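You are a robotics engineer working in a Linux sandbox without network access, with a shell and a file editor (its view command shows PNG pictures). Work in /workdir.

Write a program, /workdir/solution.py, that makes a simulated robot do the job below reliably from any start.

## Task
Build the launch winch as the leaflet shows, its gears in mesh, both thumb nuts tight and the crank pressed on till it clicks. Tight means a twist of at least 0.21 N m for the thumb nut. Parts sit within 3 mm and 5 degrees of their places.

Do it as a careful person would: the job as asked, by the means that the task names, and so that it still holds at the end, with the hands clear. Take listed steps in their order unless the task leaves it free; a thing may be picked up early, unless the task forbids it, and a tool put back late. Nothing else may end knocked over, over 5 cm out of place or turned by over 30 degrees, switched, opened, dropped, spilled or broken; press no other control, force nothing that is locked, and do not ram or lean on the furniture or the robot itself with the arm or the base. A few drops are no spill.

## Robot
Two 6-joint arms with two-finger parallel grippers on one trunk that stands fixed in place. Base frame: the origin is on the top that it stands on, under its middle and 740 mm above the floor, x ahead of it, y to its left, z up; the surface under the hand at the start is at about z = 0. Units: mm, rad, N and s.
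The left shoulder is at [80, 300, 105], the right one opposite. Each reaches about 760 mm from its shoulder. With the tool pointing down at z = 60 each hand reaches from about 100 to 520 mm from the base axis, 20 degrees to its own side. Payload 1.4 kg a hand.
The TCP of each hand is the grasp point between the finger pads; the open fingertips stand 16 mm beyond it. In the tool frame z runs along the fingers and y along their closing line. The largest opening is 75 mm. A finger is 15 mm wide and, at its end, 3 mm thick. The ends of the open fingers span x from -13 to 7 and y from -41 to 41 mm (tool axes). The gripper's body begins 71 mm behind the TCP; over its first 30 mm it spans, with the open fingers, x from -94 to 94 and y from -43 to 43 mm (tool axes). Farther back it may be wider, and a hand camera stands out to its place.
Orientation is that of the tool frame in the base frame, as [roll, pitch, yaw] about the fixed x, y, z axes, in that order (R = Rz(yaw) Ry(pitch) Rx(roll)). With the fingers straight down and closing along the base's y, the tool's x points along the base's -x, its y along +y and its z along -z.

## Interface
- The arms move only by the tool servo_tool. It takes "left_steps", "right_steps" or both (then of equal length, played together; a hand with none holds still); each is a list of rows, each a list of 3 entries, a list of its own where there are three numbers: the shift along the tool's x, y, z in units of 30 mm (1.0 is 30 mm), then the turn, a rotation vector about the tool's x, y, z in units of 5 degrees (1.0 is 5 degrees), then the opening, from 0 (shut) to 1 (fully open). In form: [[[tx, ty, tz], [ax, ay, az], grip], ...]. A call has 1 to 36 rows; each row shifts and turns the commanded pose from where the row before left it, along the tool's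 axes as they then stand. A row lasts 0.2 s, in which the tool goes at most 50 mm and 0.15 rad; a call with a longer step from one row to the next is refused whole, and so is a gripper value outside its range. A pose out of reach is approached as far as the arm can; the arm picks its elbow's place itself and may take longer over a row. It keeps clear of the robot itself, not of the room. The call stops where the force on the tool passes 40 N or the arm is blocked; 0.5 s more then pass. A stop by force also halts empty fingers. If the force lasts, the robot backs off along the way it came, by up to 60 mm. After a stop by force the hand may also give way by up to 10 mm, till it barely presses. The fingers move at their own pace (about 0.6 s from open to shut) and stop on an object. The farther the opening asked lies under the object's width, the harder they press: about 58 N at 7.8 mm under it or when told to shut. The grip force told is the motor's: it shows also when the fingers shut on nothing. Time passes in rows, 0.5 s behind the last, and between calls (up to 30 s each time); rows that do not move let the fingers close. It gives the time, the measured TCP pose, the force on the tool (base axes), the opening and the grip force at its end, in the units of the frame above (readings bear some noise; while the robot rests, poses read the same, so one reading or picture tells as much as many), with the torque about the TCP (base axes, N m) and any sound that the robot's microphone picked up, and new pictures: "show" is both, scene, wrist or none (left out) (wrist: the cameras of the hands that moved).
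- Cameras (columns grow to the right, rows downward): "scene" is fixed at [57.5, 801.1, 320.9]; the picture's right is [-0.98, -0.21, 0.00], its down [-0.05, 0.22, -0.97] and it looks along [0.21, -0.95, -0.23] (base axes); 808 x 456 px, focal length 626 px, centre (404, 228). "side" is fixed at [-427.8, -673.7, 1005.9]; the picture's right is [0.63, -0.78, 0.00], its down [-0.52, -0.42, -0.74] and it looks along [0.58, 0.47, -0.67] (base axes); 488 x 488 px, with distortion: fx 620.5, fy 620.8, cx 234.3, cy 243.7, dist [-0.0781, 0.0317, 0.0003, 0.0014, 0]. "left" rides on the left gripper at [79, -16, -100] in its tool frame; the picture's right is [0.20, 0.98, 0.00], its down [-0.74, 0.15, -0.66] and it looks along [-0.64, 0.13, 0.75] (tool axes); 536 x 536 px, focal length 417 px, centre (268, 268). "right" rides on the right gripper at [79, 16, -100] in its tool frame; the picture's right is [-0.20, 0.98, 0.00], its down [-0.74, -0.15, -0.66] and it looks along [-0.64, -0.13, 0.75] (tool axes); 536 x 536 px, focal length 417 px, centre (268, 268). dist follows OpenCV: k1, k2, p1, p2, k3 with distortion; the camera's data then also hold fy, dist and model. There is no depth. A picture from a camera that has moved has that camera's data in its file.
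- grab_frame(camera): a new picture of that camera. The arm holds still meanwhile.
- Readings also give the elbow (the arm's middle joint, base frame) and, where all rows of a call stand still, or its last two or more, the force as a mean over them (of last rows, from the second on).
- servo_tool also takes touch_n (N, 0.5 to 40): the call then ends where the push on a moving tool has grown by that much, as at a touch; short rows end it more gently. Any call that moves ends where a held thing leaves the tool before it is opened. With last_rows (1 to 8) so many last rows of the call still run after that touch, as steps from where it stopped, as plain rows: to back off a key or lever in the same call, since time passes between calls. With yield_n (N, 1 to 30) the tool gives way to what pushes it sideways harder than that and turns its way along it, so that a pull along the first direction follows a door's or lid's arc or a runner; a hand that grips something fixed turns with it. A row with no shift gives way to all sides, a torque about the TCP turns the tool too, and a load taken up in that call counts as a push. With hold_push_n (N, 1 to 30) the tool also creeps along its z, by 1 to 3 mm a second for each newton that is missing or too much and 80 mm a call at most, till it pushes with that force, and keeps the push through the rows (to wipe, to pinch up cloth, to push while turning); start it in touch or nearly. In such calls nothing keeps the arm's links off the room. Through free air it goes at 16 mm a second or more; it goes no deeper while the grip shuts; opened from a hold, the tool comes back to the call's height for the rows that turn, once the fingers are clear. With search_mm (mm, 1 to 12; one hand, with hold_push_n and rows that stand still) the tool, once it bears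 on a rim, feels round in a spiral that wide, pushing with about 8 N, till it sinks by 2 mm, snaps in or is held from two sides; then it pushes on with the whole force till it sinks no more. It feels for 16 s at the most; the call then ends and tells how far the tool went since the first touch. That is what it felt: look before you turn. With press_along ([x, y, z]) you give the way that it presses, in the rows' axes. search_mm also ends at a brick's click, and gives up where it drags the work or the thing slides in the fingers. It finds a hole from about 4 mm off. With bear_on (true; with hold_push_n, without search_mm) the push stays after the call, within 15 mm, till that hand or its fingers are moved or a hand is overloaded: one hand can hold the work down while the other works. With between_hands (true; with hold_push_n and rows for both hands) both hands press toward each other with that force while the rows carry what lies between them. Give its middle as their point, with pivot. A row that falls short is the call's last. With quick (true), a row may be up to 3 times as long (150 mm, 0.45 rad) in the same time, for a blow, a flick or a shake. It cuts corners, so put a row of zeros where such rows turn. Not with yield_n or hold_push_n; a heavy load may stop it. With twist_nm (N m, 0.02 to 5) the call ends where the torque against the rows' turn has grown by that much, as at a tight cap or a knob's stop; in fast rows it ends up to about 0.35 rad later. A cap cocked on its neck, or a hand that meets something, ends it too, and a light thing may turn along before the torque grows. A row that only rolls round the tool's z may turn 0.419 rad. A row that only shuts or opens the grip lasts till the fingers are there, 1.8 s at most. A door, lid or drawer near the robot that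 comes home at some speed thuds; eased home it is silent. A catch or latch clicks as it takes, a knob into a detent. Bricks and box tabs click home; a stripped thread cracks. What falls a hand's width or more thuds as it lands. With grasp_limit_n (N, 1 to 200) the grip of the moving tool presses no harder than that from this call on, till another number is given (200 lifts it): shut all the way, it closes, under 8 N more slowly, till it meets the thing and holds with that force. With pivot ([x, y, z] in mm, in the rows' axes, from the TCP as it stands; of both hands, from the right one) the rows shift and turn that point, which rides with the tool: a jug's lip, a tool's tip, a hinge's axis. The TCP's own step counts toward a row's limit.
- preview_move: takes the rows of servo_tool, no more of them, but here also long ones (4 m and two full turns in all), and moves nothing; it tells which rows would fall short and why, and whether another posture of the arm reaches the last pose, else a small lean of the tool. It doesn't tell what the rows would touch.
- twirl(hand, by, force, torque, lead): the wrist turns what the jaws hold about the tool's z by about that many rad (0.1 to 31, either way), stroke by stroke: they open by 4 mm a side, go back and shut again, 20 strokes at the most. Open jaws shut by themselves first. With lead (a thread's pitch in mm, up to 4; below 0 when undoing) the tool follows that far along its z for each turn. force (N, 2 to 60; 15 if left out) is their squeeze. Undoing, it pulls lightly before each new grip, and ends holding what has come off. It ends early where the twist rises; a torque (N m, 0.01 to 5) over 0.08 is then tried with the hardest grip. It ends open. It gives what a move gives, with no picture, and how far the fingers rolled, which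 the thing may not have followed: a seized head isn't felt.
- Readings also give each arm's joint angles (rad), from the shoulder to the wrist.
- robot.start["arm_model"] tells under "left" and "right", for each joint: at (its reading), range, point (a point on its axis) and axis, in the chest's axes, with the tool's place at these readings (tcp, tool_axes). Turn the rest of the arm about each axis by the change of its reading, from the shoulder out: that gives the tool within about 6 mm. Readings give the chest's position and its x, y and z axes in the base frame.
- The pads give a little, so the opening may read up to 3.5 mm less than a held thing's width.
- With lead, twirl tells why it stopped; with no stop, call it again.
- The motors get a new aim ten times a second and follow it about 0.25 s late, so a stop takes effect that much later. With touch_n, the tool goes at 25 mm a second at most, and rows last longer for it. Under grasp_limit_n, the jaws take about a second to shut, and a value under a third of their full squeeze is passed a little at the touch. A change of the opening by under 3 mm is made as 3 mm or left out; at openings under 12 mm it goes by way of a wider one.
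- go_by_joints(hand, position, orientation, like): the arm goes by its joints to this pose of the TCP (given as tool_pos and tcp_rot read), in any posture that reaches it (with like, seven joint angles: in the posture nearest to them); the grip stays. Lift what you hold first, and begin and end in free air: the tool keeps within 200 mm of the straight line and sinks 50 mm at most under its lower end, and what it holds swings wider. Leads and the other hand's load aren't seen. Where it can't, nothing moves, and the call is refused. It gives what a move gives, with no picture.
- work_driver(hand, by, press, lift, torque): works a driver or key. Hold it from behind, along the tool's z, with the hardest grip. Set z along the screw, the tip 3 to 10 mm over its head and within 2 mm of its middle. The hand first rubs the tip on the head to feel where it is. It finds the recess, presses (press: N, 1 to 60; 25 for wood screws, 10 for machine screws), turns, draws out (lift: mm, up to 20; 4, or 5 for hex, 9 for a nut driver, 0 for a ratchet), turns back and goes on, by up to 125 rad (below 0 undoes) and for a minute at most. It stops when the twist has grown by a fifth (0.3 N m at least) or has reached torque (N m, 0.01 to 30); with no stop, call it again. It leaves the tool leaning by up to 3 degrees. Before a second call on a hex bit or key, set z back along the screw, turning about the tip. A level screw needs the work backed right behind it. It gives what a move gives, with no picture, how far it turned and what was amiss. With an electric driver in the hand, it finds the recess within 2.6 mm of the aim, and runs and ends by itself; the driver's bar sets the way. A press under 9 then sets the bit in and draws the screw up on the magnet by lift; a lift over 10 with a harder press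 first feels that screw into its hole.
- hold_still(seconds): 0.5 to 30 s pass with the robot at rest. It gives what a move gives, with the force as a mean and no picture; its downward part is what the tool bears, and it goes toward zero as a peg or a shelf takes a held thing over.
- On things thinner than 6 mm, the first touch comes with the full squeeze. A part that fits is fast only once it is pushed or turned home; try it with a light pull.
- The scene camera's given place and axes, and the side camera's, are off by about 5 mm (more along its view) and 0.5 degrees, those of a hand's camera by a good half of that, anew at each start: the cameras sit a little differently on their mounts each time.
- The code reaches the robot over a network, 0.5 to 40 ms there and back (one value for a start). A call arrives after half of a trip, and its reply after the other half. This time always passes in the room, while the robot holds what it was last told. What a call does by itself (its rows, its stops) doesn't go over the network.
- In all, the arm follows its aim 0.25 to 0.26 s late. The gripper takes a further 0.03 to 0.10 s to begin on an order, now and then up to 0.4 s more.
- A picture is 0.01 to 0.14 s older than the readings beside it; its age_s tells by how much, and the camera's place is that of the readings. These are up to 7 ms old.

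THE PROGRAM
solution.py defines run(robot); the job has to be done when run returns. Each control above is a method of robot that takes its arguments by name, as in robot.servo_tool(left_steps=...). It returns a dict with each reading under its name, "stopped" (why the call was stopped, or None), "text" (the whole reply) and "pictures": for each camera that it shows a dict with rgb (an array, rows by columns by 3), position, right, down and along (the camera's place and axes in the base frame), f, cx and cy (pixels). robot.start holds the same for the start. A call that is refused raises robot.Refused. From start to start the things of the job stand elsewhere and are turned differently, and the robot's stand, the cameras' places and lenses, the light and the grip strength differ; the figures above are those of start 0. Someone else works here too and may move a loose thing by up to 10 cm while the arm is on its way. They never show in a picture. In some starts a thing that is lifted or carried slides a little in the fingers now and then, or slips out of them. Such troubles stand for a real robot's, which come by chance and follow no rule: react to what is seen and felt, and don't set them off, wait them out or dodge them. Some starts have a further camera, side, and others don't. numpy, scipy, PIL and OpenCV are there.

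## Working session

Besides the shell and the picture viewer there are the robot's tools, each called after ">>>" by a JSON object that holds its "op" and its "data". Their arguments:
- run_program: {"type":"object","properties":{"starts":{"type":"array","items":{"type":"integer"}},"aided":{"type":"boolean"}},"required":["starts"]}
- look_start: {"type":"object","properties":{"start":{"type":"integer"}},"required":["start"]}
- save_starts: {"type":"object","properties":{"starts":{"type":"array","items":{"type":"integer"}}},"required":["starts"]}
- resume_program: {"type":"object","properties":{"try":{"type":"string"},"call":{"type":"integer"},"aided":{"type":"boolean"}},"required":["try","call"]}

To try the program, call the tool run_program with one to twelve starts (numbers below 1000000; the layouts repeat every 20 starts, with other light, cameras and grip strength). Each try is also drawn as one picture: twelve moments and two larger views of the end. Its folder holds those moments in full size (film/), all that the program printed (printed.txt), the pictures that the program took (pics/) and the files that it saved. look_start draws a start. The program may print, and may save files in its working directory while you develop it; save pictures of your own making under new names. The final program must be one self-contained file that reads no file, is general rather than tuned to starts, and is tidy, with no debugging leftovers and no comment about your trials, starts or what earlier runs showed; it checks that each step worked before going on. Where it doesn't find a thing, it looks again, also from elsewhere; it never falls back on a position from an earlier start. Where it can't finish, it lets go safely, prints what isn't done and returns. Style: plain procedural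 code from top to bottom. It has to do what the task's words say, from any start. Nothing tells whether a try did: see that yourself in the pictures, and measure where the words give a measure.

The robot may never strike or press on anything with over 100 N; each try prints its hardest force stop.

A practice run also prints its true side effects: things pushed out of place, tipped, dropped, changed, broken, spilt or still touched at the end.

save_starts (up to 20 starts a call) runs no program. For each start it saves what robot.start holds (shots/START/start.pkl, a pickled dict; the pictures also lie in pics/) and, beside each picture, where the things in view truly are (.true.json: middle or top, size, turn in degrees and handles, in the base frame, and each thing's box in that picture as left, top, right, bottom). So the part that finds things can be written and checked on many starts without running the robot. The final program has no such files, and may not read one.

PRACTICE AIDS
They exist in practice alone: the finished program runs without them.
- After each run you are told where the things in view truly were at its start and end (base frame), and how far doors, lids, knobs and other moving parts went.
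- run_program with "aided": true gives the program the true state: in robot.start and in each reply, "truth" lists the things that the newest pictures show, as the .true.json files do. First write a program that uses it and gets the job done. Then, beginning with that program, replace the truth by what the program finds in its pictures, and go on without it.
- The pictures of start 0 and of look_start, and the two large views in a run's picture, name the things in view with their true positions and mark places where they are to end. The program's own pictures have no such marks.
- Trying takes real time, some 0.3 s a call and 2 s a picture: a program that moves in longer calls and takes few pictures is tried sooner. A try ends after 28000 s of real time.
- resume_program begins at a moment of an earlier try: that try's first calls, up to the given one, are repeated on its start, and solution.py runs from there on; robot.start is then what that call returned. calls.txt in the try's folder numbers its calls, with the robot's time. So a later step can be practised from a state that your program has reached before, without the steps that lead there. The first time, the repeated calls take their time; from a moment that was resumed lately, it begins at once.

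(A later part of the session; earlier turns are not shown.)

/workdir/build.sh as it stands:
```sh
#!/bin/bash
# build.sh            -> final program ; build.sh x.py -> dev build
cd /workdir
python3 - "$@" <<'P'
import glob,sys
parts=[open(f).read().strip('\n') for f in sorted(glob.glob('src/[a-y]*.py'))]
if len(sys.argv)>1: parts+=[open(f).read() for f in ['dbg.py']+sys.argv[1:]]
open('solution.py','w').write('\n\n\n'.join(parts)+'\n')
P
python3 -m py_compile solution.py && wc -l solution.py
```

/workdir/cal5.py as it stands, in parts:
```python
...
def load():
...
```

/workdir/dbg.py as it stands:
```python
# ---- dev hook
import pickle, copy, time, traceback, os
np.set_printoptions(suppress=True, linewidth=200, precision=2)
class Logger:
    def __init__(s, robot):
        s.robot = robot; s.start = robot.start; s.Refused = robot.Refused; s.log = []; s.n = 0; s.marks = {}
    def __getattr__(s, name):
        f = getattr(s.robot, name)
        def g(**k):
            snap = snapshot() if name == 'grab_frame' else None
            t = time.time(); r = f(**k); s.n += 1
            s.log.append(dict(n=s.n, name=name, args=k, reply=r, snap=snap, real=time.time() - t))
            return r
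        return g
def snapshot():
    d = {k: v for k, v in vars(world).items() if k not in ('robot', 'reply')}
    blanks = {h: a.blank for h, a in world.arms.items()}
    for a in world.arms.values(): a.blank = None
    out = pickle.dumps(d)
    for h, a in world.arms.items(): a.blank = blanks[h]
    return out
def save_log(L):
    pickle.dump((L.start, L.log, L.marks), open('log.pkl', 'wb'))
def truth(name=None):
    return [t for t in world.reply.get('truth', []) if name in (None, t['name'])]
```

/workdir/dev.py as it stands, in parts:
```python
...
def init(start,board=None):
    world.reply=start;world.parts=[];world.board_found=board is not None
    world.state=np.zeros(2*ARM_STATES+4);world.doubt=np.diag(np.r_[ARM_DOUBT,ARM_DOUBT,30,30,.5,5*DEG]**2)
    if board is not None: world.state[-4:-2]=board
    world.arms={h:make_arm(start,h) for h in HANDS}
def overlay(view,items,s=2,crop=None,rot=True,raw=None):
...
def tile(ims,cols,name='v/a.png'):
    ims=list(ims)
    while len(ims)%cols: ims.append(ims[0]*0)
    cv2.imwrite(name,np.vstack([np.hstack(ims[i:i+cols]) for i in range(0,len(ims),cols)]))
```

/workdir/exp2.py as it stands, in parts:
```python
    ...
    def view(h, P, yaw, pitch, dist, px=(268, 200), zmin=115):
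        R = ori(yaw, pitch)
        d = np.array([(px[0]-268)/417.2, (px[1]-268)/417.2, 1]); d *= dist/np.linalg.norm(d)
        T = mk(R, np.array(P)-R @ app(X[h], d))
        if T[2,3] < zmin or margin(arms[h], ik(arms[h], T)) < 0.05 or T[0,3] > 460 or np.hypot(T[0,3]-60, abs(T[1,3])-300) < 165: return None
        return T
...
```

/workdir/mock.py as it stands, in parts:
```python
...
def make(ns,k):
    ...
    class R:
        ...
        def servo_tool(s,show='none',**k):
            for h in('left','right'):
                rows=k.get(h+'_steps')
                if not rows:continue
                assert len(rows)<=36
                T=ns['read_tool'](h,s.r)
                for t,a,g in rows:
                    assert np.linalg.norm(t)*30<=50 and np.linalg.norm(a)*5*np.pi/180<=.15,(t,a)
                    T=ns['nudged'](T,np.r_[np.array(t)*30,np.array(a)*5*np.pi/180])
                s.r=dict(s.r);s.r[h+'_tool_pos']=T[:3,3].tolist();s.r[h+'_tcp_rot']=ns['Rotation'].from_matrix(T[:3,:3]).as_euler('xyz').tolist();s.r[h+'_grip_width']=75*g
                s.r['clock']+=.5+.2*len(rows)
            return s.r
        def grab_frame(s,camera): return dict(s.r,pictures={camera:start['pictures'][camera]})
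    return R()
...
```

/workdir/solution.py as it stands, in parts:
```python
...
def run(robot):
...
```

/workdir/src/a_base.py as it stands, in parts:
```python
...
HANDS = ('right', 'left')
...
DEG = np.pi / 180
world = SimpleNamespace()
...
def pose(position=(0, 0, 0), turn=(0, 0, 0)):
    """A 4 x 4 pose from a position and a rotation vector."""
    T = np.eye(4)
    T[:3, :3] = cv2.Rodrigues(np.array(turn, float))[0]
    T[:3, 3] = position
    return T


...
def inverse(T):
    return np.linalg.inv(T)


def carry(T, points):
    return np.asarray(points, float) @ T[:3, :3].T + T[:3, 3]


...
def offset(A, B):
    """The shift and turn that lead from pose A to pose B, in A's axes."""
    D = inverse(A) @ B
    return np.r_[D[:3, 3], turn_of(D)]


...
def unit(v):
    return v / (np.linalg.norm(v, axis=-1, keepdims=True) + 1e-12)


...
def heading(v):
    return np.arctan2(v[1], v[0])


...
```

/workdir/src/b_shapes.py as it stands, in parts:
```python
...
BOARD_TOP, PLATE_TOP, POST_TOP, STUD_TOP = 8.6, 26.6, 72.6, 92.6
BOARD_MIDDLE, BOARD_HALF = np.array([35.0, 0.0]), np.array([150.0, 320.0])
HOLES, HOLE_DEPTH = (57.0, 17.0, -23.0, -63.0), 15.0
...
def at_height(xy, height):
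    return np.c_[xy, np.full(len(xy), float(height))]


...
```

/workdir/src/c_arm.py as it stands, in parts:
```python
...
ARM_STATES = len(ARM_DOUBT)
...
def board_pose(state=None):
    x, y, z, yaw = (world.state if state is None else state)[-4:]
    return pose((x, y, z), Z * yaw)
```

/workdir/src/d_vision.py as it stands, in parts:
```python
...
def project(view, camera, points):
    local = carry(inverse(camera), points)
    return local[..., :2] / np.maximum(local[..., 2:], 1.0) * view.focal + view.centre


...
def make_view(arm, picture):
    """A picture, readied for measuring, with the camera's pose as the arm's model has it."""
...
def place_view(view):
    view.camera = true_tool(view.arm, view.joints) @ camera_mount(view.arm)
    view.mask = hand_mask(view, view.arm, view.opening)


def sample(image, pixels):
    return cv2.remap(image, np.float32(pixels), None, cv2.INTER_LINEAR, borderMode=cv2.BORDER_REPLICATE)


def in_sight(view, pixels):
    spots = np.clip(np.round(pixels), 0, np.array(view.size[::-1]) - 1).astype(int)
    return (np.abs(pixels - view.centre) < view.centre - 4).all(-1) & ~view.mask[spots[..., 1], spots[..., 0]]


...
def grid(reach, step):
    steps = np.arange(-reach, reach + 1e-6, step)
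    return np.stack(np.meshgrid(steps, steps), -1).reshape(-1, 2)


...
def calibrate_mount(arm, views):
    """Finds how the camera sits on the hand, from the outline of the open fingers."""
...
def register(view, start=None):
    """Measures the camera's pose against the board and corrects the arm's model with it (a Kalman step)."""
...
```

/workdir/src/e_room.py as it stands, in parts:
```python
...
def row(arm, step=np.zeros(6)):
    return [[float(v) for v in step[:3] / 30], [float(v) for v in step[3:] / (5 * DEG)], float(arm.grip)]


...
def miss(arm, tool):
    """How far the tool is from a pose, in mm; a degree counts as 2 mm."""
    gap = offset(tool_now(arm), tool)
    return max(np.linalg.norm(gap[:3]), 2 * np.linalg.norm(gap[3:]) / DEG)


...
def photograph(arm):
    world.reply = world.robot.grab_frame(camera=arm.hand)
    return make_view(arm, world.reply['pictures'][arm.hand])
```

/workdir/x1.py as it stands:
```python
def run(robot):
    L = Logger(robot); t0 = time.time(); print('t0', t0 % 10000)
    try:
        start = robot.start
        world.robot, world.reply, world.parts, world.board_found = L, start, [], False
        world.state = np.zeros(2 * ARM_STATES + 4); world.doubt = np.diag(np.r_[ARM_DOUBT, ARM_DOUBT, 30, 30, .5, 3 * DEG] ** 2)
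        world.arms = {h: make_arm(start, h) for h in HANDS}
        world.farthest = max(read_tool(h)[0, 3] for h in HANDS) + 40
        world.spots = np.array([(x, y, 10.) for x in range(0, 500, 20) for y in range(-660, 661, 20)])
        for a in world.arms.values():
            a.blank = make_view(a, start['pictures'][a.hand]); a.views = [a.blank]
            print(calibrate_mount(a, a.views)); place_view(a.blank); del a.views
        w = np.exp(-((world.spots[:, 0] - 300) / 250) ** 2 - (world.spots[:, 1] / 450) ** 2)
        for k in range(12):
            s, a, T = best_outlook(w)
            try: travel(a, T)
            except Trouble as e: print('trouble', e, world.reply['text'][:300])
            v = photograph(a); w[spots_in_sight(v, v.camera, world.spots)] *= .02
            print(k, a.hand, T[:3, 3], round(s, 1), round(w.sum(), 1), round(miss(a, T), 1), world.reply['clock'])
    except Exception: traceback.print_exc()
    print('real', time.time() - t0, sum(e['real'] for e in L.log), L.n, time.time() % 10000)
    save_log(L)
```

>>> {"op": "run_program", "data": {"starts": [2,6,10], "aided": true}}

```text
start 2: the program ran to its end; ended at 6 s after 3 calls; force stops 0; side effects: none; picture: runs/006_start2/film.png
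truly, at the start (base frame, mm): steel axle middle [225.0, 90.0, 44.0], turned -90.0 degrees; steel axle middle [225.0, 54.0, 44.0], turned -90.0 degrees; steel axle middle [225.0, 18.0, 44.0], turned -90.0 degrees; pinion shaft middle [179.0, 81.0, 51.0], turned 66.0 degrees; short spacer middle [306.0, -412.0, 14.0], turned -165.0 degrees; tall spacer middle [216.0, -420.0, 18.0], turned 113.0 degrees; double gear middle [363.0, -464.0, 32.0], turned -3.0 degrees; double gear middle [316.0, 169.0, 25.0], turned 18.0 degrees; drum gear middle [434.0, -377.0, 23.0], turned -138.0 degrees; bridge plate middle [408.0, -160.0, 23.0], turned -90.0 degrees; thumb nut middle [455.0, -59.0, 16.0], turned -158.0 degrees; thumb nut middle [285.0, -464.0, 16.0], turned 57.0 degrees; winch crank middle [337.0, 6.0, 19.0], turned 178.0 degrees; duster middle [281.0, 364.0, 18.0], its own corners [[375.0, 416.0, 5.0], [372.0, 329.0, 10.0], [190.0, 357.0, 1.0], [243.0, 450.0, 1.0]], 25% lying open; winch board middle [320.0, -160.0, 11.0], turned -90.0 degrees; winch frame middle [285.0, -160.0, 51.0], turned -90.0 degrees
truly, at the end (base frame, mm): steel axle middle [225.0, 90.0, 44.0], turned -90.0 degrees; steel axle middle [225.0, 54.0, 44.0], turned -90.0 degrees; steel axle middle [225.0, 18.0, 44.0], turned -90.0 degrees; pinion shaft middle [179.0, 81.0, 51.0], turned 66.0 degrees; short spacer middle [306.0, -412.0, 14.0], turned -165.0 degrees; tall spacer middle [216.0, -420.0, 18.0], turned 113.0 degrees; double gear middle [363.0, -464.0, 32.0], turned -3.0 degrees; double gear middle [316.0, 169.0, 25.0], turned 18.0 degrees; drum gear middle [434.0, -377.0, 23.0], turned -138.0 degrees; bridge plate middle [408.0, -160.0, 23.0], turned -90.0 degrees; thumb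 nut middle [455.0, -59.0, 16.0], turned -158.0 degrees; thumb nut middle [285.0, -464.0, 16.0], turned 57.0 degrees; winch crank middle [337.0, 6.0, 19.0], turned 178.0 degrees; winch frame middle [285.0, -160.0, 51.0], turned -90.0 degrees; duster middle [281.0, 364.0, 18.0], its own corners [[375.0, 416.0, 5.0], [372.0, 329.0, 10.0], [190.0, 357.0, 1.0], [243.0, 450.0, 1.0]], 25% lying open; winch board middle [320.0, -160.0, 11.0], turned -90.0 degrees
t0 1939.4561631679535
0.9621212121212122
0.9848484848484849
Traceback (most recent call last):
  File "solution.py", line 934, in run
    v = photograph(a); w[spots_in_sight(v, v.camera, world.spots)] *= .02
  File "solution.py", line 851, in photograph
    return make_view(arm, world.reply['pictures'][arm.hand])
  File "solution.py", line 425, in make_view
    view = SimpleNamespace(arm=arm, size=rgb.shape[:2], focal=picture['f'], joints=joints_now(arm),
                                                                                   ~~~~~~~~~~^^^^^
  File "solution.py", line 366, in joints_now
    return joints_for(arm, read_tool(arm.hand))[0]
                           ~~~~~~~~~^^^^^^^^^^
  File "solution.py", line 278, in read_tool
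    return pose(reply[hand + '_tool_pos'], Rotation.from_euler('xyz', reply[hand + '_tcp_rot']).as_rotvec())
                ~~~~~^^^^^^^^^^^^^^^^^^^^
KeyError: 'right_tool_pos'
real 5.475805282592773 4.770921945571899 3 1944.9319758415222

start 6: the program ran to its end; ended at 6 s after 3 calls; force stops 0; side effects: none; picture: runs/006_start6/film.png
truly, at the start (base frame, mm): steel axle middle [225.0, 390.0, 44.0], turned -90.0 degrees; steel axle middle [225.0, 354.0, 44.0], turned -90.0 degrees; steel axle middle [225.0, 318.0, 44.0], turned -90.0 degrees; pinion shaft middle [117.0, 484.0, 42.0], turned -140.0 degrees; short spacer middle [215.0, -38.0, 14.0], turned -90.0 degrees; tall spacer middle [228.0, -74.0, 18.0], turned -19.0 degrees; double gear middle [383.0, -144.0, 32.0], turned 28.0 degrees; double gear middle [379.0, 410.0, 27.0], turned 103.0 degrees; drum gear middle [300.0, -40.0, 23.0], turned -80.0 degrees; bridge plate middle [408.0, 140.0, 23.0], turned -90.0 degrees; thumb nut middle [356.0, 169.0, 16.0], turned -66.0 degrees; thumb nut middle [290.0, -187.0, 12.0], turned 11.0 degrees; winch crank middle [434.0, 313.0, 19.0], turned 123.0 degrees; teal t-shirt middle [293.0, -361.0, 32.0], its own corners (two of the hem, then the upper outer ends) [[214.0, -365.0, 1.0], [286.0, -357.0, 1.0], [342.0, -459.0, 1.0], [238.0, -284.0, 1.0]], the middle of its top edge [377.0, -383.0, 5.0], 21% lying open; winch board middle [320.0, 140.0, 11.0], turned -90.0 degrees; winch frame middle [285.0, 140.0, 51.0], turned -90.0 degrees
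truly, at the end (base frame, mm): steel axle middle [225.0, 390.0, 44.0], turned -90.0 degrees; steel axle middle [225.0, 354.0, 44.0], turned -90.0 degrees; steel axle middle [225.0, 318.0, 44.0], turned -90.0 degrees; pinion shaft middle [117.0, 484.0, 42.0], turned -140.0 degrees; short spacer middle [215.0, -38.0, 14.0], turned -90.0 degrees; tall spacer middle [228.0, -74.0, 18.0], turned -19.0 degrees; double gear middle [383.0, -144.0, 32.0], turned 28.0 degrees; double gear middle [379.0, 410.0, 27.0], turned 103.0 degrees; drum gear middle [300.0, -40.0, 23.0], turned -80.0 degrees; bridge plate middle [408.0, 140.0, 23.0], turned -90.0 degrees; thumb nut middle [356.0, 169.0, 16.0], turned -66.0 degrees; thumb nut middle [290.0, -187.0, 12.0], turned 11.0 degrees; winch crank middle [434.0, 313.0, 19.0], turned 123.0 degrees; duster middle [281.0, 664.0, 18.0], its own corners [[375.0, 716.0, 5.0], [372.0, 629.0, 10.0], [190.0, 657.0, 1.0], [243.0, 750.0, 1.0]], 25% lying open; winch frame middle [285.0, 140.0, 51.0], turned -90.0 degrees; winch board middle [320.0, 140.0, 11.0], turned -90.0 degrees
t0 1939.8800535202026
0.9772727272727273
0.9772727272727273
Traceback (most recent call last):
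  File "solution.py", line 934, in run
    v = photograph(a); w[spots_in_sight(v, v.camera, world.spots)] *= .02
  File "solution.py", line 851, in photograph
    return make_view(arm, world.reply['pictures'][arm.hand])
  File "solution.py", line 425, in make_view
    view = SimpleNamespace(arm=arm, size=rgb.shape[:2], focal=picture['f'], joints=joints_now(arm),
                                                                                   ~~~~~~~~~~^^^^^
  File "solution.py", line 366, in joints_now
    return joints_for(arm, read_tool(arm.hand))[0]
                           ~~~~~~~~~^^^^^^^^^^
  File "solution.py", line 278, in read_tool
    return pose(reply[hand + '_tool_pos'], Rotation.from_euler('xyz', reply[hand + '_tcp_rot']).as_rotvec())
                ~~~~~^^^^^^^^^^^^^^^^^^^^
KeyError: 'right_tool_pos'
real 5.282710790634155 4.6816086769104 3 1945.1627728939056

start 10: the program ran to its end; ended at 6 s after 3 calls; force stops 0; side effects: none; picture: runs/006_start10/film.png
truly, at the start (base frame, mm): steel axle middle [175.0, 190.0, 44.0], turned -90.0 degrees; steel axle middle [175.0, 154.0, 44.0], turned -90.0 degrees; steel axle middle [175.0, 118.0, 44.0], turned -90.0 degrees; pinion shaft middle [23.0, 150.0, 42.0], turned 155.0 degrees; short spacer middle [172.0, -269.0, 14.0], turned 101.0 degrees; tall spacer middle [173.0, -321.0, 18.0], turned 21.0 degrees; double gear middle [259.0, -372.0, 32.0], turned 143.0 degrees; double gear middle [252.0, 180.0, 27.0], turned -85.0 degrees; drum gear middle [298.0, -229.0, 23.0], turned -92.0 degrees; bridge plate middle [358.0, -60.0, 23.0], turned -90.0 degrees; thumb nut middle [399.0, 36.0, 16.0], turned 96.0 degrees; thumb nut middle [377.0, -390.0, 9.0], turned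 140.0 degrees; winch crank middle [301.0, 65.0, 19.0], turned -51.0 degrees; duster middle [231.0, 464.0, 18.0], its own corners [[325.0, 516.0, 5.0], [322.0, 429.0, 10.0], [140.0, 457.0, 1.0], [193.0, 550.0, 1.0]], 25% lying open; winch leaflet middle [541.0, -47.0, 133.0], turned -91.0 degrees; winch board middle [270.0, -60.0, 11.0], turned -90.0 degrees
truly, at the end (base frame, mm): steel axle middle [175.0, 190.0, 44.0], turned -90.0 degrees; steel axle middle [175.0, 154.0, 44.0], turned -90.0 degrees; steel axle middle [175.0, 118.0, 44.0], turned -90.0 degrees; pinion shaft middle [23.0, 150.0, 42.0], turned 155.0 degrees; short spacer middle [172.0, -269.0, 14.0], turned 101.0 degrees; tall spacer middle [173.0, -321.0, 18.0], turned 21.0 degrees; double gear middle [259.0, -372.0, 32.0], turned 143.0 degrees; double gear middle [252.0, 180.0, 27.0], turned -85.0 degrees; drum gear middle [298.0, -229.0, 23.0], turned -92.0 degrees; bridge plate middle [358.0, -60.0, 23.0], turned -90.0 degrees; thumb nut middle [399.0, 36.0, 16.0], turned 96.0 degrees; thumb nut middle [377.0, -390.0, 9.0], turned 140.0 degrees; winch crank middle [301.0, 65.0, 19.0], turned -51.0 degrees; duster middle [231.0, 464.0, 18.0], its own corners [[325.0, 516.0, 5.0], [322.0, 429.0, 10.0], [140.0, 457.0, 1.0], [193.0, 550.0, 1.0]], 25% lying open; winch frame middle [235.0, -60.0, 51.0], turned -90.0 degrees; winch board middle [270.0, -60.0, 11.0], turned -90.0 degrees
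t0 1939.3268172740936
0.9545454545454546
0.9770992366412213
Traceback (most recent call last):
  File "solution.py", line 934, in run
    v = photograph(a); w[spots_in_sight(v, v.camera, world.spots)] *= .02
  File "solution.py", line 851, in photograph
    return make_view(arm, world.reply['pictures'][arm.hand])
  File "solution.py", line 425, in make_view
    view = SimpleNamespace(arm=arm, size=rgb.shape[:2], focal=picture['f'], joints=joints_now(arm),
                                                                                   ~~~~~~~~~~^^^^^
  File "solution.py", line 366, in joints_now
    return joints_for(arm, read_tool(arm.hand))[0]
                           ~~~~~~~~~^^^^^^^^^^
  File "solution.py", line 278, in read_tool
    return pose(reply[hand + '_tool_pos'], Rotation.from_euler('xyz', reply[hand + '_tcp_rot']).as_rotvec())
                ~~~~~^^^^^^^^^^^^^^^^^^^^
KeyError: 'right_tool_pos'
real 5.16783595085144 4.4155848026275635 3 1944.4946599006653
```

```bash
cd /workdir && export OMP_NUM_THREADS=1 && python3 - <<'E'
s=open('src/e_room.py').read()
s=s.replace("    world.reply = world.robot.grab_frame(camera=arm.hand)\n","    world.reply = world.robot.servo_tool(**{arm.hand + '_steps': [row(arm)]}, show='wrist')\n")
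open('src/e_room.py','w').write(s)
s=open('dbg.py').read()
s=s.replace("if name == 'grab_frame' else","if k.get('show') == 'wrist' else")
open('dbg.py','w').write(s)
s=open('mock.py').read()
s=s.replace("            return s.r\n","                if show=='wrist': return dict(s.r,pictures={h:start['pictures'][h]})\n            return s.r\n")
open('mock.py','w').write(s)
s=open('x1.py').read()
s=s.replace("            print(k, a.hand, T[:3, 3], round(s, 1), round(w.sum(), 1), round(miss(a, T), 1), world.reply['clock'])\n","            if miss(a, T) > 8: print(k, a.hand, T[:3, 3], round(miss(a, T), 1))\n").replace("print(calibrate_mount(a, a.views))","calibrate_mount(a, a.views)").replace("range(12)","range(13)")
open('x1.py','w').write(s)
E
./build.sh x1.py && python3 mock.py 1; rm -rf V.pkl V2.pkl runs/006*; df -h /workdir | tail -1
```

```text
939 solution.py
t0 1968.8962152004242
real 4.103742837905884 0.010205268859863281 35 1972.9999742507935
/dev/vda        252G  3.0G   79G   4% /
```

>>> {"op": "run_program", "data": {"starts": [2,6,10,11,15,16], "aided": true}}

```text
start 2: the program ran to its end; ended at 89 s after 36 calls; force stops 0; side effects: none; picture: runs/007_start2/film.png
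truly, at the start (base frame, mm): steel axle middle [225.0, 90.0, 44.0], turned -90.0 degrees; steel axle middle [225.0, 54.0, 44.0], turned -90.0 degrees; steel axle middle [225.0, 18.0, 44.0], turned -90.0 degrees; pinion shaft middle [179.0, 81.0, 51.0], turned 66.0 degrees; short spacer middle [306.0, -412.0, 14.0], turned -165.0 degrees; tall spacer middle [216.0, -420.0, 18.0], turned 113.0 degrees; double gear middle [363.0, -464.0, 32.0], turned -3.0 degrees; double gear middle [316.0, 169.0, 25.0], turned 18.0 degrees; drum gear middle [434.0, -377.0, 23.0], turned -138.0 degrees; bridge plate middle [408.0, -160.0, 23.0], turned -90.0 degrees; thumb nut middle [455.0, -59.0, 16.0], turned -158.0 degrees; thumb nut middle [285.0, -464.0, 16.0], turned 57.0 degrees; winch crank middle [337.0, 6.0, 19.0], turned 178.0 degrees; duster middle [281.0, 364.0, 18.0], its own corners [[375.0, 416.0, 5.0], [372.0, 329.0, 10.0], [190.0, 357.0, 1.0], [243.0, 450.0, 1.0]], 25% lying open; winch board middle [320.0, -160.0, 11.0], turned -90.0 degrees; winch frame middle [285.0, -160.0, 51.0], turned -90.0 degrees
truly, at the end (base frame, mm): steel axle middle [225.0, 90.0, 44.0], turned -90.0 degrees; steel axle middle [225.0, 54.0, 44.0], turned -90.0 degrees; steel axle middle [225.0, 18.0, 44.0], turned -90.0 degrees; pinion shaft middle [179.0, 81.0, 51.0], turned 66.0 degrees; short spacer middle [306.0, -412.0, 14.0], turned -165.0 degrees; tall spacer middle [216.0, -420.0, 18.0], turned 113.0 degrees; double gear middle [363.0, -464.0, 32.0], turned -3.0 degrees; double gear middle [316.0, 169.0, 25.0], turned 18.0 degrees; drum gear middle [434.0, -377.0, 23.0], turned -138.0 degrees; bridge plate middle [408.0, -160.0, 23.0], turned -90.0 degrees; thumb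 nut middle [455.0, -59.0, 16.0], turned -158.0 degrees; thumb nut middle [285.0, -464.0, 16.0], turned 57.0 degrees; winch crank middle [337.0, 6.0, 19.0], turned 178.0 degrees; winch frame middle [285.0, -160.0, 51.0], turned -90.0 degrees; teal t-shirt middle [293.0, -661.0, 32.0], its own corners (two of the hem, then the upper outer ends) [[214.0, -665.0, 1.0], [286.0, -657.0, 1.0], [342.0, -759.0, 1.0], [238.0, -584.0, 1.0]], the middle of its top edge [377.0, -683.0, 5.0], 21% lying open; winch board middle [320.0, -160.0, 11.0], turned -90.0 degrees
t0 2013.7379999160767
4 left [319.9 299.9 210. ] 8.7
real 83.99087405204773 79.56535053253174 36 2097.7289083004

start 6: the program ran to its end; ended at 80 s after 35 calls; force stops 0; side effects: none; picture: runs/007_start6/film.png
truly, at the start (base frame, mm): steel axle middle [225.0, 390.0, 44.0], turned -90.0 degrees; steel axle middle [225.0, 354.0, 44.0], turned -90.0 degrees; steel axle middle [225.0, 318.0, 44.0], turned -90.0 degrees; pinion shaft middle [117.0, 484.0, 42.0], turned -140.0 degrees; short spacer middle [215.0, -38.0, 14.0], turned -90.0 degrees; tall spacer middle [228.0, -74.0, 18.0], turned -19.0 degrees; double gear middle [383.0, -144.0, 32.0], turned 28.0 degrees; double gear middle [379.0, 410.0, 27.0], turned 103.0 degrees; drum gear middle [300.0, -40.0, 23.0], turned -80.0 degrees; bridge plate middle [408.0, 140.0, 23.0], turned -90.0 degrees; thumb nut middle [356.0, 169.0, 16.0], turned -66.0 degrees; thumb nut middle [290.0, -187.0, 12.0], turned 11.0 degrees; winch crank middle [434.0, 313.0, 19.0], turned 123.0 degrees; teal t-shirt middle [293.0, -361.0, 32.0], its own corners (two of the hem, then the upper outer ends) [[214.0, -365.0, 1.0], [286.0, -357.0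, 1.0], [342.0, -459.0, 1.0], [238.0, -284.0, 1.0]], the middle of its top edge [377.0, -383.0, 5.0], 21% lying open; winch board middle [320.0, 140.0, 11.0], turned -90.0 degrees; winch frame middle [285.0, 140.0, 51.0], turned -90.0 degrees
truly, at the end (base frame, mm): steel axle middle [225.0, 390.0, 44.0], turned -90.0 degrees; steel axle middle [225.0, 354.0, 44.0], turned -90.0 degrees; steel axle middle [225.0, 318.0, 44.0], turned -90.0 degrees; pinion shaft middle [117.0, 484.0, 42.0], turned -140.0 degrees; short spacer middle [215.0, -38.0, 14.0], turned -90.0 degrees; tall spacer middle [228.0, -74.0, 18.0], turned -19.0 degrees; double gear middle [383.0, -144.0, 32.0], turned 28.0 degrees; double gear middle [379.0, 410.0, 27.0], turned 103.0 degrees; drum gear middle [300.0, -40.0, 23.0], turned -80.0 degrees; bridge plate middle [408.0, 140.0, 23.0], turned -90.0 degrees; thumb nut middle [356.0, 169.0, 16.0], turned -66.0 degrees; thumb nut middle [290.0, -187.0, 12.0], turned 11.0 degrees; winch crank middle [434.0, 313.0, 19.0], turned 123.0 degrees; winch frame middle [285.0, 140.0, 51.0], turned -90.0 degrees; winch board middle [320.0, 140.0, 11.0], turned -90.0 degrees; duster middle [281.0, 664.0, 18.0], its own corners [[375.0, 716.0, 5.0], [372.0, 629.0, 10.0], [190.0, 657.0, 1.0], [243.0, 750.0, 1.0]], 25% lying open
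t0 2016.7900030612946
8 left [124.15 -64.38 175.  ] 9.8
12 right [138.04 143.16 140.  ] 10.2
real 76.59062147140503 72.27838945388794 35 2093.3806562423706

start 10: the program ran to its end; ended at 77 s after 33 calls; force stops 0; side effects: none; picture: runs/007_start10/film.png
truly, at the start (base frame, mm): steel axle middle [175.0, 190.0, 44.0], turned -90.0 degrees; steel axle middle [175.0, 154.0, 44.0], turned -90.0 degrees; steel axle middle [175.0, 118.0, 44.0], turned -90.0 degrees; pinion shaft middle [23.0, 150.0, 42.0], turned 155.0 degrees; short spacer middle [172.0, -269.0, 14.0], turned 101.0 degrees; tall spacer middle [173.0, -321.0, 18.0], turned 21.0 degrees; double gear middle [259.0, -372.0, 32.0], turned 143.0 degrees; double gear middle [252.0, 180.0, 27.0], turned -85.0 degrees; drum gear middle [298.0, -229.0, 23.0], turned -92.0 degrees; bridge plate middle [358.0, -60.0, 23.0], turned -90.0 degrees; thumb nut middle [399.0, 36.0, 16.0], turned 96.0 degrees; thumb nut middle [377.0, -390.0, 9.0], turned 140.0 degrees; winch crank middle [301.0, 65.0, 19.0], turned -51.0 degrees; duster middle [231.0, 464.0, 18.0], its own corners [[325.0, 516.0, 5.0], [322.0, 429.0, 10.0], [140.0, 457.0, 1.0], [193.0, 550.0, 1.0]], 25% lying open; winch leaflet middle [541.0, -47.0, 133.0], turned -91.0 degrees; winch board middle [270.0, -60.0, 11.0], turned -90.0 degrees
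truly, at the end (base frame, mm): steel axle middle [175.0, 190.0, 44.0], turned -90.0 degrees; steel axle middle [175.0, 154.0, 44.0], turned -90.0 degrees; steel axle middle [175.0, 118.0, 44.0], turned -90.0 degrees; pinion shaft middle [23.0, 150.0, 42.0], turned 155.0 degrees; short spacer middle [172.0, -269.0, 14.0], turned 101.0 degrees; tall spacer middle [173.0, -321.0, 18.0], turned 21.0 degrees; double gear middle [259.0, -372.0, 32.0], turned 143.0 degrees; double gear middle [252.0, 180.0, 27.0], turned -85.0 degrees; drum gear middle [298.0, -229.0, 23.0], turned -92.0 degrees; bridge plate middle [358.0, -60.0, 23.0], turned -90.0 degrees; thumb nut middle [399.0, 36.0, 16.0], turned 96.0 degrees; thumb nut middle [377.0, -390.0, 9.0], turned 140.0 degrees; winch crank middle [301.0, 65.0, 19.0], turned -51.0 degrees; duster middle [231.0, 464.0, 18.0], its own corners [[325.0, 516.0, 5.0], [322.0, 429.0, 10.0], [140.0, 457.0, 1.0], [193.0, 550.0, 1.0]], 25% lying open; winch frame middle [235.0, -60.0, 51.0], turned -90.0 degrees; winch board middle [270.0, -60.0, 11.0], turned -90.0 degrees
t0 1990.7675580978394
10 left [124.05 -64.28 175.  ] 8.7
real 78.07705688476562 73.69125080108643 33 2068.844654083252

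start 11: the program ran to its end; ended at 86 s after 35 calls; force stops 0; side effects: none; picture: runs/007_start11/film.png
truly, at the start (base frame, mm): steel axle middle [225.0, 240.0, 44.0], turned -90.0 degrees; steel axle middle [225.0, 204.0, 44.0], turned -90.0 degrees; steel axle middle [225.0, 168.0, 44.0], turned -90.0 degrees; pinion shaft middle [173.0, 228.0, 51.0], turned -161.0 degrees; short spacer middle [215.0, -188.0, 14.0], turned -90.0 degrees; tall spacer middle [254.0, -249.0, 18.0], turned 13.0 degrees; double gear middle [339.0, -341.0, 29.0], turned 28.0 degrees; double gear middle [372.0, 249.0, 27.0], turned 20.0 degrees; drum gear middle [356.0, -206.0, 23.0], turned -39.0 degrees; bridge plate middle [408.0, -10.0, 23.0], turned -90.0 degrees; thumb nut middle [355.0, 50.0, 16.0], turned 80.0 degrees; thumb nut middle [247.0, -305.0, 16.0], turned -172.0 degrees; winch crank middle [377.0, 150.0, 19.0], turned -133.0 degrees; teal t-shirt middle [293.0, -511.0, 32.0], its own corners (two of the hem, then the upper outer ends) [[214.0, -515.0, 1.0], [286.0, -507.0, 1.0], [342.0, -609.0, 1.0], [238.0, -434.0, 1.0]], the middle of its top edge [377.0, -533.0, 5.0], 21% lying open; duster middle [281.0, 514.0, 18.0], its own corners [[375.0, 566.0, 5.0], [372.0, 479.0, 10.0], [190.0, 507.0, 1.0], [243.0, 600.0, 1.0]], 25% lying open; winch frame middle [285.0, -10.0, 51.0], turned -90.0 degrees
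truly, at the end (base frame, mm): steel axle middle [225.0, 240.0, 44.0], turned -90.0 degrees; steel axle middle [225.0, 204.0, 44.0], turned -90.0 degrees; steel axle middle [225.0, 168.0, 44.0], turned -90.0 degrees; pinion shaft middle [173.0, 228.0, 51.0], turned -161.0 degrees; short spacer middle [215.0, -188.0, 14.0], turned -90.0 degrees; tall spacer middle [254.0, -249.0, 18.0], turned 13.0 degrees; double gear middle [339.0, -341.0, 29.0], turned 28.0 degrees; double gear middle [372.0, 249.0, 27.0], turned 20.0 degrees; drum gear middle [356.0, -206.0, 23.0], turned -39.0 degrees; bridge plate middle [408.0, -10.0, 23.0], turned -90.0 degrees; thumb nut middle [355.0, 50.0, 16.0], turned 80.0 degrees; thumb nut middle [247.0, -305.0, 16.0], turned -172.0 degrees; winch crank middle [377.0, 150.0, 19.0], turned -133.0 degrees; duster middle [281.0, 514.0, 18.0], its own corners [[375.0, 566.0, 5.0], [372.0, 479.0, 10.0], [190.0, 507.0, 1.0], [243.0, 600.0, 1.0]], 25% lying open; winch frame middle [285.0, -10.0, 51.0], turned -90.0 degrees; winch board middle [320.0, -10.0, 11.0], turned -90.0 degrees
t0 1992.5246691703796
8 left [124.25 -64.28 175.  ] 9.2
12 right [138.14 143.26 140.  ] 9.4
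real 89.07918763160706 84.67473578453064 35 2081.603884458542

start 15: the program ran to its end; ended at 87 s after 37 calls; force stops 0; side effects: none; picture: runs/007_start15/film.png
truly, at the start (base frame, mm): steel axle middle [225.0, 190.0, 44.0], turned -90.0 degrees; steel axle middle [225.0, 154.0, 44.0], turned -90.0 degrees; steel axle middle [225.0, 118.0, 44.0], turned -90.0 degrees; pinion shaft middle [115.0, 136.0, 42.0], turned 90.0 degrees; short spacer middle [249.0, -303.0, 14.0], turned -48.0 degrees; tall spacer middle [212.0, -262.0, 18.0], turned 95.0 degrees; double gear middle [478.0, -342.0, 30.0], turned 172.0 degrees; double gear middle [331.0, 172.0, 27.0], turned 78.0 degrees; drum gear middle [389.0, -262.0, 23.0], turned -178.0 degrees; bridge plate middle [408.0, -60.0, 23.0], turned -90.0 degrees; thumb nut middle [335.0, 96.0, 16.0], turned -29.0 degrees; thumb nut middle [348.0, -346.0, 16.0], turned 162.0 degrees; winch crank middle [420.0, 132.0, 29.0], turned -60.0 degrees; duster middle [281.0, 464.0, 18.0], its own corners [[375.0, 516.0, 5.0], [372.0, 429.0, 10.0], [190.0, 457.0, 1.0], [243.0, 550.0, 1.0]], 25% lying open; winch frame middle [285.0, -60.0, 51.0], turned -90.0 degrees; winch board middle [320.0, -60.0, 11.0], turned -90.0 degrees
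truly, at the end (base frame, mm): steel axle middle [225.0, 190.0, 44.0], turned -90.0 degrees; steel axle middle [225.0, 154.0, 44.0], turned -90.0 degrees; steel axle middle [225.0, 118.0, 44.0], turned -90.0 degrees; pinion shaft middle [115.0, 136.0, 42.0], turned 90.0 degrees; short spacer middle [249.0, -303.0, 14.0], turned -48.0 degrees; tall spacer middle [212.0, -262.0, 18.0], turned 95.0 degrees; double gear middle [478.0, -342.0, 30.0], turned 172.0 degrees; double gear middle [331.0, 172.0, 27.0], turned 78.0 degrees; drum gear middle [389.0, -262.0, 23.0], turned -178.0 degrees; bridge plate middle [408.0, -60.0, 23.0], turned -90.0 degrees; thumb nut middle [335.0, 96.0, 16.0], turned -29.0 degrees; thumb nut middle [348.0, -346.0, 16.0], turned 162.0 degrees; winch crank middle [420.0, 132.0, 29.0], turned -60.0 degrees; duster middle [281.0, 464.0, 18.0], its own corners [[375.0, 516.0, 5.0], [372.0, 429.0, 10.0], [190.0, 457.0, 1.0], [243.0, 550.0, 1.0]], 25% lying open; winch frame middle [285.0, -60.0, 51.0], turned -90.0 degrees; winch board middle [320.0, -60.0, 11.0], turned -90.0 degrees
t0 1991.525003194809
real 88.77400875091553 84.37510561943054 37 2080.299042701721

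start 16: the program ran to its end; ended at 94 s after 36 calls; force stops 0; side effects: none; picture: runs/007_start16/film.png
truly, at the start (base frame, mm): steel axle middle [225.0, 240.0, 44.0], turned -90.0 degrees; steel axle middle [225.0, 204.0, 44.0], turned -90.0 degrees; steel axle middle [225.0, 168.0, 44.0], turned -90.0 degrees; pinion shaft middle [231.0, 320.0, 42.0], turned 76.0 degrees; short spacer middle [242.0, -196.0, 14.0], turned -19.0 degrees; tall spacer middle [256.0, -248.0, 18.0], turned 106.0 degrees; double gear middle [351.0, -299.0, 32.0], turned 107.0 degrees; double gear middle [307.0, 309.0, 27.0], turned 70.0 degrees; drum gear middle [300.0, -190.0, 23.0], turned -80.0 degrees; bridge plate middle [408.0, -10.0, 23.0], turned -90.0 degrees; thumb nut middle [360.0, 41.0, 16.0], turned 75.0 degrees; thumb nut middle [215.0, -367.0, 7.0], turned -92.0 degrees; winch crank middle [461.0, 22.0, 19.0], turned 115.0 degrees; teal t-shirt middle [293.0, -511.0, 32.0], its own corners (two of the hem, then the upper outer ends) [[214.0, -515.0, 1.0], [286.0, -507.0, 1.0], [342.0, -609.0, 1.0], [238.0, -434.0, 1.0]], the middle of its top edge [377.0, -533.0, 5.0], 21% lying open; duster middle [281.0, 514.0, 18.0], its own corners [[375.0, 566.0, 5.0], [372.0, 479.0, 10.0], [190.0, 507.0, 1.0], [243.0, 600.0, 1.0]], 25% lying open; winch frame middle [285.0, -10.0, 51.0], turned -90.0 degrees
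truly, at the end (base frame, mm): steel axle middle [225.0, 240.0, 44.0], turned -90.0 degrees; steel axle middle [225.0, 204.0, 44.0], turned -90.0 degrees; steel axle middle [225.0, 168.0, 44.0], turned -90.0 degrees; pinion shaft middle [231.0, 320.0, 42.0], turned 76.0 degrees; short spacer middle [242.0, -196.0, 14.0], turned -19.0 degrees; tall spacer middle [256.0, -248.0, 18.0], turned 106.0 degrees; double gear middle [351.0, -299.0, 32.0], turned 107.0 degrees; double gear middle [307.0, 309.0, 27.0], turned 70.0 degrees; drum gear middle [300.0, -190.0, 23.0], turned -80.0 degrees; bridge plate middle [408.0, -10.0, 23.0], turned -90.0 degrees; thumb nut middle [360.0, 41.0, 16.0], turned 75.0 degrees; thumb nut middle [215.0, -367.0, 7.0], turned -92.0 degrees; winch crank middle [461.0, 22.0, 19.0], turned 115.0 degrees; duster middle [281.0, 514.0, 18.0], its own corners [[375.0, 566.0, 5.0], [372.0, 479.0, 10.0], [190.0, 507.0, 1.0], [243.0, 600.0, 1.0]], 25% lying open; teal t-shirt middle [293.0, -511.0, 32.0], its own corners (two of the hem, then the upper outer ends) [[214.0, -515.0, 1.0], [286.0, -507.0, 1.0], [342.0, -609.0, 1.0], [238.0, -434.0, 1.0]], the middle of its top edge [377.0, -533.0, 5.0], 21% lying open; winch frame middle [285.0, -10.0, 51.0], turned -90.0 degrees
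t0 1992.3655185699463
real 87.72737288475037 83.41974067687988 36 2080.0929248332977
```

```bash
cd /workdir && export OMP_NUM_THREADS=1
python3 - <<'E'
from dev import *
ims=[]
for k,ids in((2,(0,1,4,6)),(6,(0,1,4,9)),(10,(0,1,2,3)),(15,(0,1,2,5))):
    s,log,_=pickle.load(open(f'runs/007_start{k}/log.pkl','rb'))
    P=[list(e['reply']['pictures'].values())[0]['rgb'] for e in log if e['snap']]
    ims+=[np.ascontiguousarray(P[i][::-1,::-1,::-1]) for i in ids]
tile(ims,4,'v/a.jpg')
E
```

```text
(no output)
```

View /workdir/v/a.jpg

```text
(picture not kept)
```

```bash
cd /workdir && export OMP_NUM_THREADS=1 && cat > src/f_find.py <<'E'
# ---------------------------------------------------------------- finding things

BOARD_DOUBT = np.array([25.0, 25.0, 0.5, 4 * DEG])


def ring_spots(level, inner, outer):
    """The likeliest middles of a bright ring in a picture of a level plane, 1 mm to the pixel."""
    radius = np.linalg.norm(grid(18, 1), axis=1).reshape(37, 37)
    band, beside = (radius > inner) & (radius < outer), (radius > outer + 2) & (radius < 18.5)
    on, around, within = (cv2.filter2D(level, -1, np.float32(k / k.sum())) for k in (band, beside, radius < inner - 2))
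    fit = on - np.maximum(around, within)
    rows, columns = np.nonzero((fit == cv2.dilate(fit, np.ones((15, 15)))) & (fit > 0.08))
    return sorted(zip(fit[rows, columns], rows, columns), reverse=True)[:6]


def find_board(view):
    """Finds the frame by its yellow and its red ring, and sets the board's pose."""
    x, y = np.meshgrid(*(at + np.arange(-400, 401) for at in view.camera[:2, 3]), indexing='ij')
    plane = np.dstack([x, y, np.full(x.shape, PLATE_TOP)])
    pixels = project(view, view.camera, plane)
    red, green, blue = np.moveaxis(np.log(sample(view.rgb, pixels) + 8) * in_sight(view, pixels)[..., None], 2, 0)
    pairs = [(a * b, plane[i, j], plane[k, m]) for a, i, j in ring_spots(np.float32(green - blue), 8.7, 12.2)
             for b, k, m in ring_spots(np.float32(red - green), 10.0, 12.9) if abs(np.hypot(i - k, j - m) - 120) < 16]
    before = world.state, world.doubt, world.board_found
    for _, yellow_ring, red_ring in sorted(pairs, key=lambda pair: -pair[0])[:3]:
        along = unit(yellow_ring - red_ring)
        middle = (yellow_ring + red_ring - along * (HOLES[0] + HOLES[3])) / 2
        world.state = np.r_[before[0][:-4], middle[:2], 0, heading(along) - np.pi / 2]
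        world.doubt = np.pad(before[1][:-4, :-4], (0, 4)) + np.diag(np.r_[np.zeros(2 * ARM_STATES), BOARD_DOUBT ** 2])
        world.board_found = True
        if register(view) > 0.65:
            return True
        world.state, world.doubt, world.board_found = before
        place_view(view)
    return False
E
cat > t9.py <<'E'
from dev import *
import sys
NAMES={'steel axle':'axle','pinion shaft':'pinion','drum gear':'drum','bridge plate':'bridge','thumb nut':'nut','winch crank':'crank','short spacer':'short spacer','tall spacer':'tall spacer'}
def kind_of(t): return NAMES.get(t['name']) or (t['name']=='double gear' and ('blue gear' if t['size'][2]>40 else 'green gear'))
def load(k,run='007'):
    s,log,_=pickle.load(open(f'runs/{run}_start{k}/log.pkl','rb'));init(s)
    for h in HANDS:
        a=world.arms[h];calibrate_mount(a,[make_view(a,s['pictures'][h])])
    return s,[e['reply'] for e in log if e['snap']]
if __name__=='__main__':
  C={}
  for k in(2,6,10,11,15,16):
    s,R=load(k);fs=[]
    for r in R:
        world.reply=r;h=list(r['pictures'])[0];v=make_view(world.arms[h],r['pictures'][h]);t=time.time()
        f=register(v) if world.board_found else 2*find_board(v);fs.append(h[0]+'%.2f'%f)
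        if not f:continue
        tr=[t for t in r['truth'] if t['name']=='winch frame']
        if tr:fr=np.array(tr[0]['centre'])*[1,1,0]
        b=board_pose()@pose(-fr);L=np.log(v.rgb+8)
        G=carry(board_pose(),at_height(grid(320,10)*[.44,.97]+BOARD_MIDDLE,8.6));px=project(v,v.camera,G);ok=in_sight(v,px)
        if ok.sum()<30:continue
        wh=np.median(sample(L,px[ok][None])[0],0);C.setdefault('white',[]).append([wh[0]-wh[1],wh[1]-wh[2],wh[1]])
        def add(name,P):
            px=project(v,v.camera,P);ok=in_sight(v,px)&(np.linalg.norm(P-v.camera[:3,3],axis=1)<430)
            if ok.all():
                l=sample(L,px[None])[0]-wh;C.setdefault(name,[]).extend(np.c_[l[:,0]-l[:,1],l[:,1]-l[:,2],l[:,1]])
        add('wood',carry(board_pose(),[(-135,y,0) for y in(-20,0,20)]));add('plate',carry(board_pose(),[(25,y,27) for y in(-20,0,20)]))
        for t in r['truth']:
            kd=kind_of(t)
            if not kd or t['tilt']>5 or kd in('axle','crank'):continue
            c=np.array(t['centre']);c[2]=t['foot_top_z'][0];ang=np.arange(8)*np.pi/4;U=np.c_[np.cos(ang),np.sin(ang),0*ang]
            rr,z={'blue gear':(20,8),'green gear':(20,8),'drum':(13,27),'nut':(9,14),'short spacer':(7.2,9),'tall spacer':(7.2,18),'pinion':(4,40),'bridge':(8,8)}[kd]
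            add(kd,carry(b,c+rr*U+z*Z))
    print(k,' '.join(fs),board_pose()[:3,3]-fr,round(world.state[-1]/DEG,2))
  for k,c in C.items():print(k,len(c),*np.percentile(np.array(c),[2,15,50,85,98],axis=0).T)
E
python3 t9.py
```

```text
2 r2.00 l0.00 l0.74 r0.85 l0.00 r0.81 l0.00 l0.88 r0.83 l0.00 l0.00 r0.58 l0.84 [-10.15  -5.    -0.02] -1.24
6 r0.00 r0.00 l0.00 r0.00 r2.00 r0.00 l0.00 r0.00 l0.00 l0.00 r0.00 l0.00 r0.83 [  6.71 -12.88   0.03] -2.06
10 r2.00 l0.85 r0.85 r0.82 l1.00 r0.82 r0.89 r0.87 l0.00 l0.94 l0.94 r0.00 r0.82 [-12.84   1.29   0.06] 0.32
11 r2.00 r0.88 l0.83 r0.87 r0.88 r0.93 l0.00 r0.87 l0.74 r0.84 l1.00 r0.00 r0.66 [-1.52 -4.75 -0.12] -1.67
15 r2.00 l0.84 r0.81 r0.84 l1.00 r0.94 l0.80 l0.96 r0.89 l0.00 r0.00 l0.00 r0.79 [-6.62 -1.    0.06] -0.57
16 r2.00 l0.86 r0.91 r0.86 l0.81 r1.00 r0.96 r0.86 l0.00 l0.00 r0.00 l0.92 r0.85 [ 0.63  0.75 -0.05] 0.54
white 52 [-0.06 -0.01  0.04  0.09  0.15] [-0.09 -0.03  0.03  0.08  0.15] [4.66 4.77 4.9  5.14 5.27]
wood 27 [0.07 0.12 0.14 0.17 0.17] [0.22 0.26 0.3  0.34 0.36] [0.   0.06 0.1  0.24 0.39]
plate 30 [-0.16 -0.15 -0.13 -0.11 -0.1 ] [-0.13 -0.11 -0.08 -0.06 -0.04] [-0.48 -0.41 -0.32 -0.25 -0.17]
bridge 64 [0.5  0.52 0.6  0.64 0.67] [0.53 0.83 0.95 1.08 1.33] [-0.38 -0.29 -0.1  -0.04  0.04]
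pinion 56 [0.07 0.18 0.2  0.26 0.29] [0.91 1.28 1.43 1.5  1.55] [-0.2   0.05  0.23  0.37  0.51]
drum 80 [0.69 1.13 1.19 1.29 1.3 ] [-0.09 -0.07 -0.03 -0.    0.03] [-1.13 -1.09 -1.01 -0.8  -0.46]
nut 136 [-0.03  0.16  0.25  0.32  0.37] [-0.03  0.8   1.05  1.19  1.29] [-0.82 -0.56 -0.24 -0.02  0.33]
short spacer 96 [-0.08 -0.05 -0.02  0.02  0.03] [-0.05 -0.03  0.02  0.06  0.08] [0.12 0.3  0.44 0.59 0.68]
tall spacer 80 [-0.08 -0.06 -0.    0.02  0.02] [-0.04  0.    0.04  0.06  0.08] [0.04 0.29 0.47 0.58 0.69]
blue gear 56 [-0.93 -0.83 -0.67 -0.24 -0.1 ] [-0.82 -0.77 -0.71 -0.52 -0.37] [-0.98 -0.7  -0.47 -0.25 -0.05]
green gear 48 [-0.92 -0.82 -0.76 -0.65 -0.58] [0.32 0.35 0.45 0.51 0.52] [-0.56 -0.3  -0.18 -0.12  0.09]
```

```bash
cd /workdir && export OMP_NUM_THREADS=1 && python3 - <<'E'
from t9 import *
import dev
s,R=load(6)
r=R[1];world.reply=r;h='right';view=make_view(world.arms[h],r['pictures'][h])
fe=dev.fit_edges
def f2(*a):
    T,c,f=fe(*a);e=offset(a[4],T);print('fit',f,e[:3],e[3:]/DEG,e@np.linalg.solve(a[2],e),a[3]);global last;last=board_pose()@inverse(T),board_pose();return T,c,f
dev.fit_edges=f2
rs=dev.ring_spots
def r2(*a):
    x=rs(*a);print([(round(float(p),2),int(i),int(j)) for p,i,j in x]);return x
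dev.ring_spots=r2
print(find_board(view))
E
```

```text
[(0.54, 631, 540), (0.19, 735, 550), (0.18, 737, 573), (0.16, 739, 433), (0.15, 737, 417), (0.15, 687, 507)]
[(0.73, 632, 423), (0.16, 635, 281), (0.14, 604, 319), (0.14, 633, 301), (0.11, 631, 540), (0.1, 623, 325)]
[(0.73, 632, 423), (0.16, 635, 281), (0.14, 604, 319), (0.14, 633, 301), (0.11, 631, 540), (0.1, 623, 325)]
[(0.73, 632, 423), (0.16, 635, 281), (0.14, 604, 319), (0.14, 633, 301), (0.11, 631, 540), (0.1, 623, 325)]
[(0.73, 632, 423), (0.16, 635, 281), (0.14, 604, 319), (0.14, 633, 301), (0.11, 631, 540), (0.1, 623, 325)]
[(0.73, 632, 423), (0.16, 635, 281), (0.14, 604, 319), (0.14, 633, 301), (0.11, 631, 540), (0.1, 623, 325)]
[(0.73, 632, 423), (0.16, 635, 281), (0.14, 604, 319), (0.14, 633, 301), (0.11, 631, 540), (0.1, 623, 325)]
fit 0.6129807692307693 [-4.52  1.1   2.4 ] [-1.1   3.14 -0.8 ] 8.571397840628064 (10, 8, 6, 5, 4, 3, 2, 2)
fit 0.24401913875598086 [-26.77  48.94  36.32] [3.36 4.36 1.94] 8.686577434171417 (10, 8, 6, 5, 4, 3, 2, 2)
fit 0.22270742358078602 [-41.81  39.83  44.59] [3.99 4.68 2.44] 12.743147529703345 (10, 8, 6, 5, 4, 3, 2, 2)
False
```

```bash
cd /workdir && export OMP_NUM_THREADS=1 && python3 - <<'E'
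from t9 import *
import dev
s,R=load(6)
r=R[1];world.reply=r;h='right';view=make_view(world.arms[h],r['pictures'][h])
fe=dev.fit_edges;ims=[]
def f2(*a):
    if not ims:
      for rs in (a[3],(16,14,12,10,10,8,8,6,5,4,3,2,2)):
        T,c,f=fe(*a[:3],rs,a[4]);e=offset(a[4],T);print('fit',f,e[:3],e[3:]/DEG)
        c0=view.camera;view.camera=board_pose()@inverse(T);ims.append(overlay(view,[('frame',board_pose()),('mat',board_pose())],s=1.5));view.camera=c0
    return fe(*a)
dev.fit_edges=f2
print(find_board(view));tile(ims,2,'v/a.jpg')
E
```

```text
fit 0.6129807692307693 [-4.52  1.1   2.4 ] [-1.1   3.14 -0.8 ]
fit 0.6081730769230769 [-4.44  1.14  2.29] [-1.09  3.12 -0.79]
False
```

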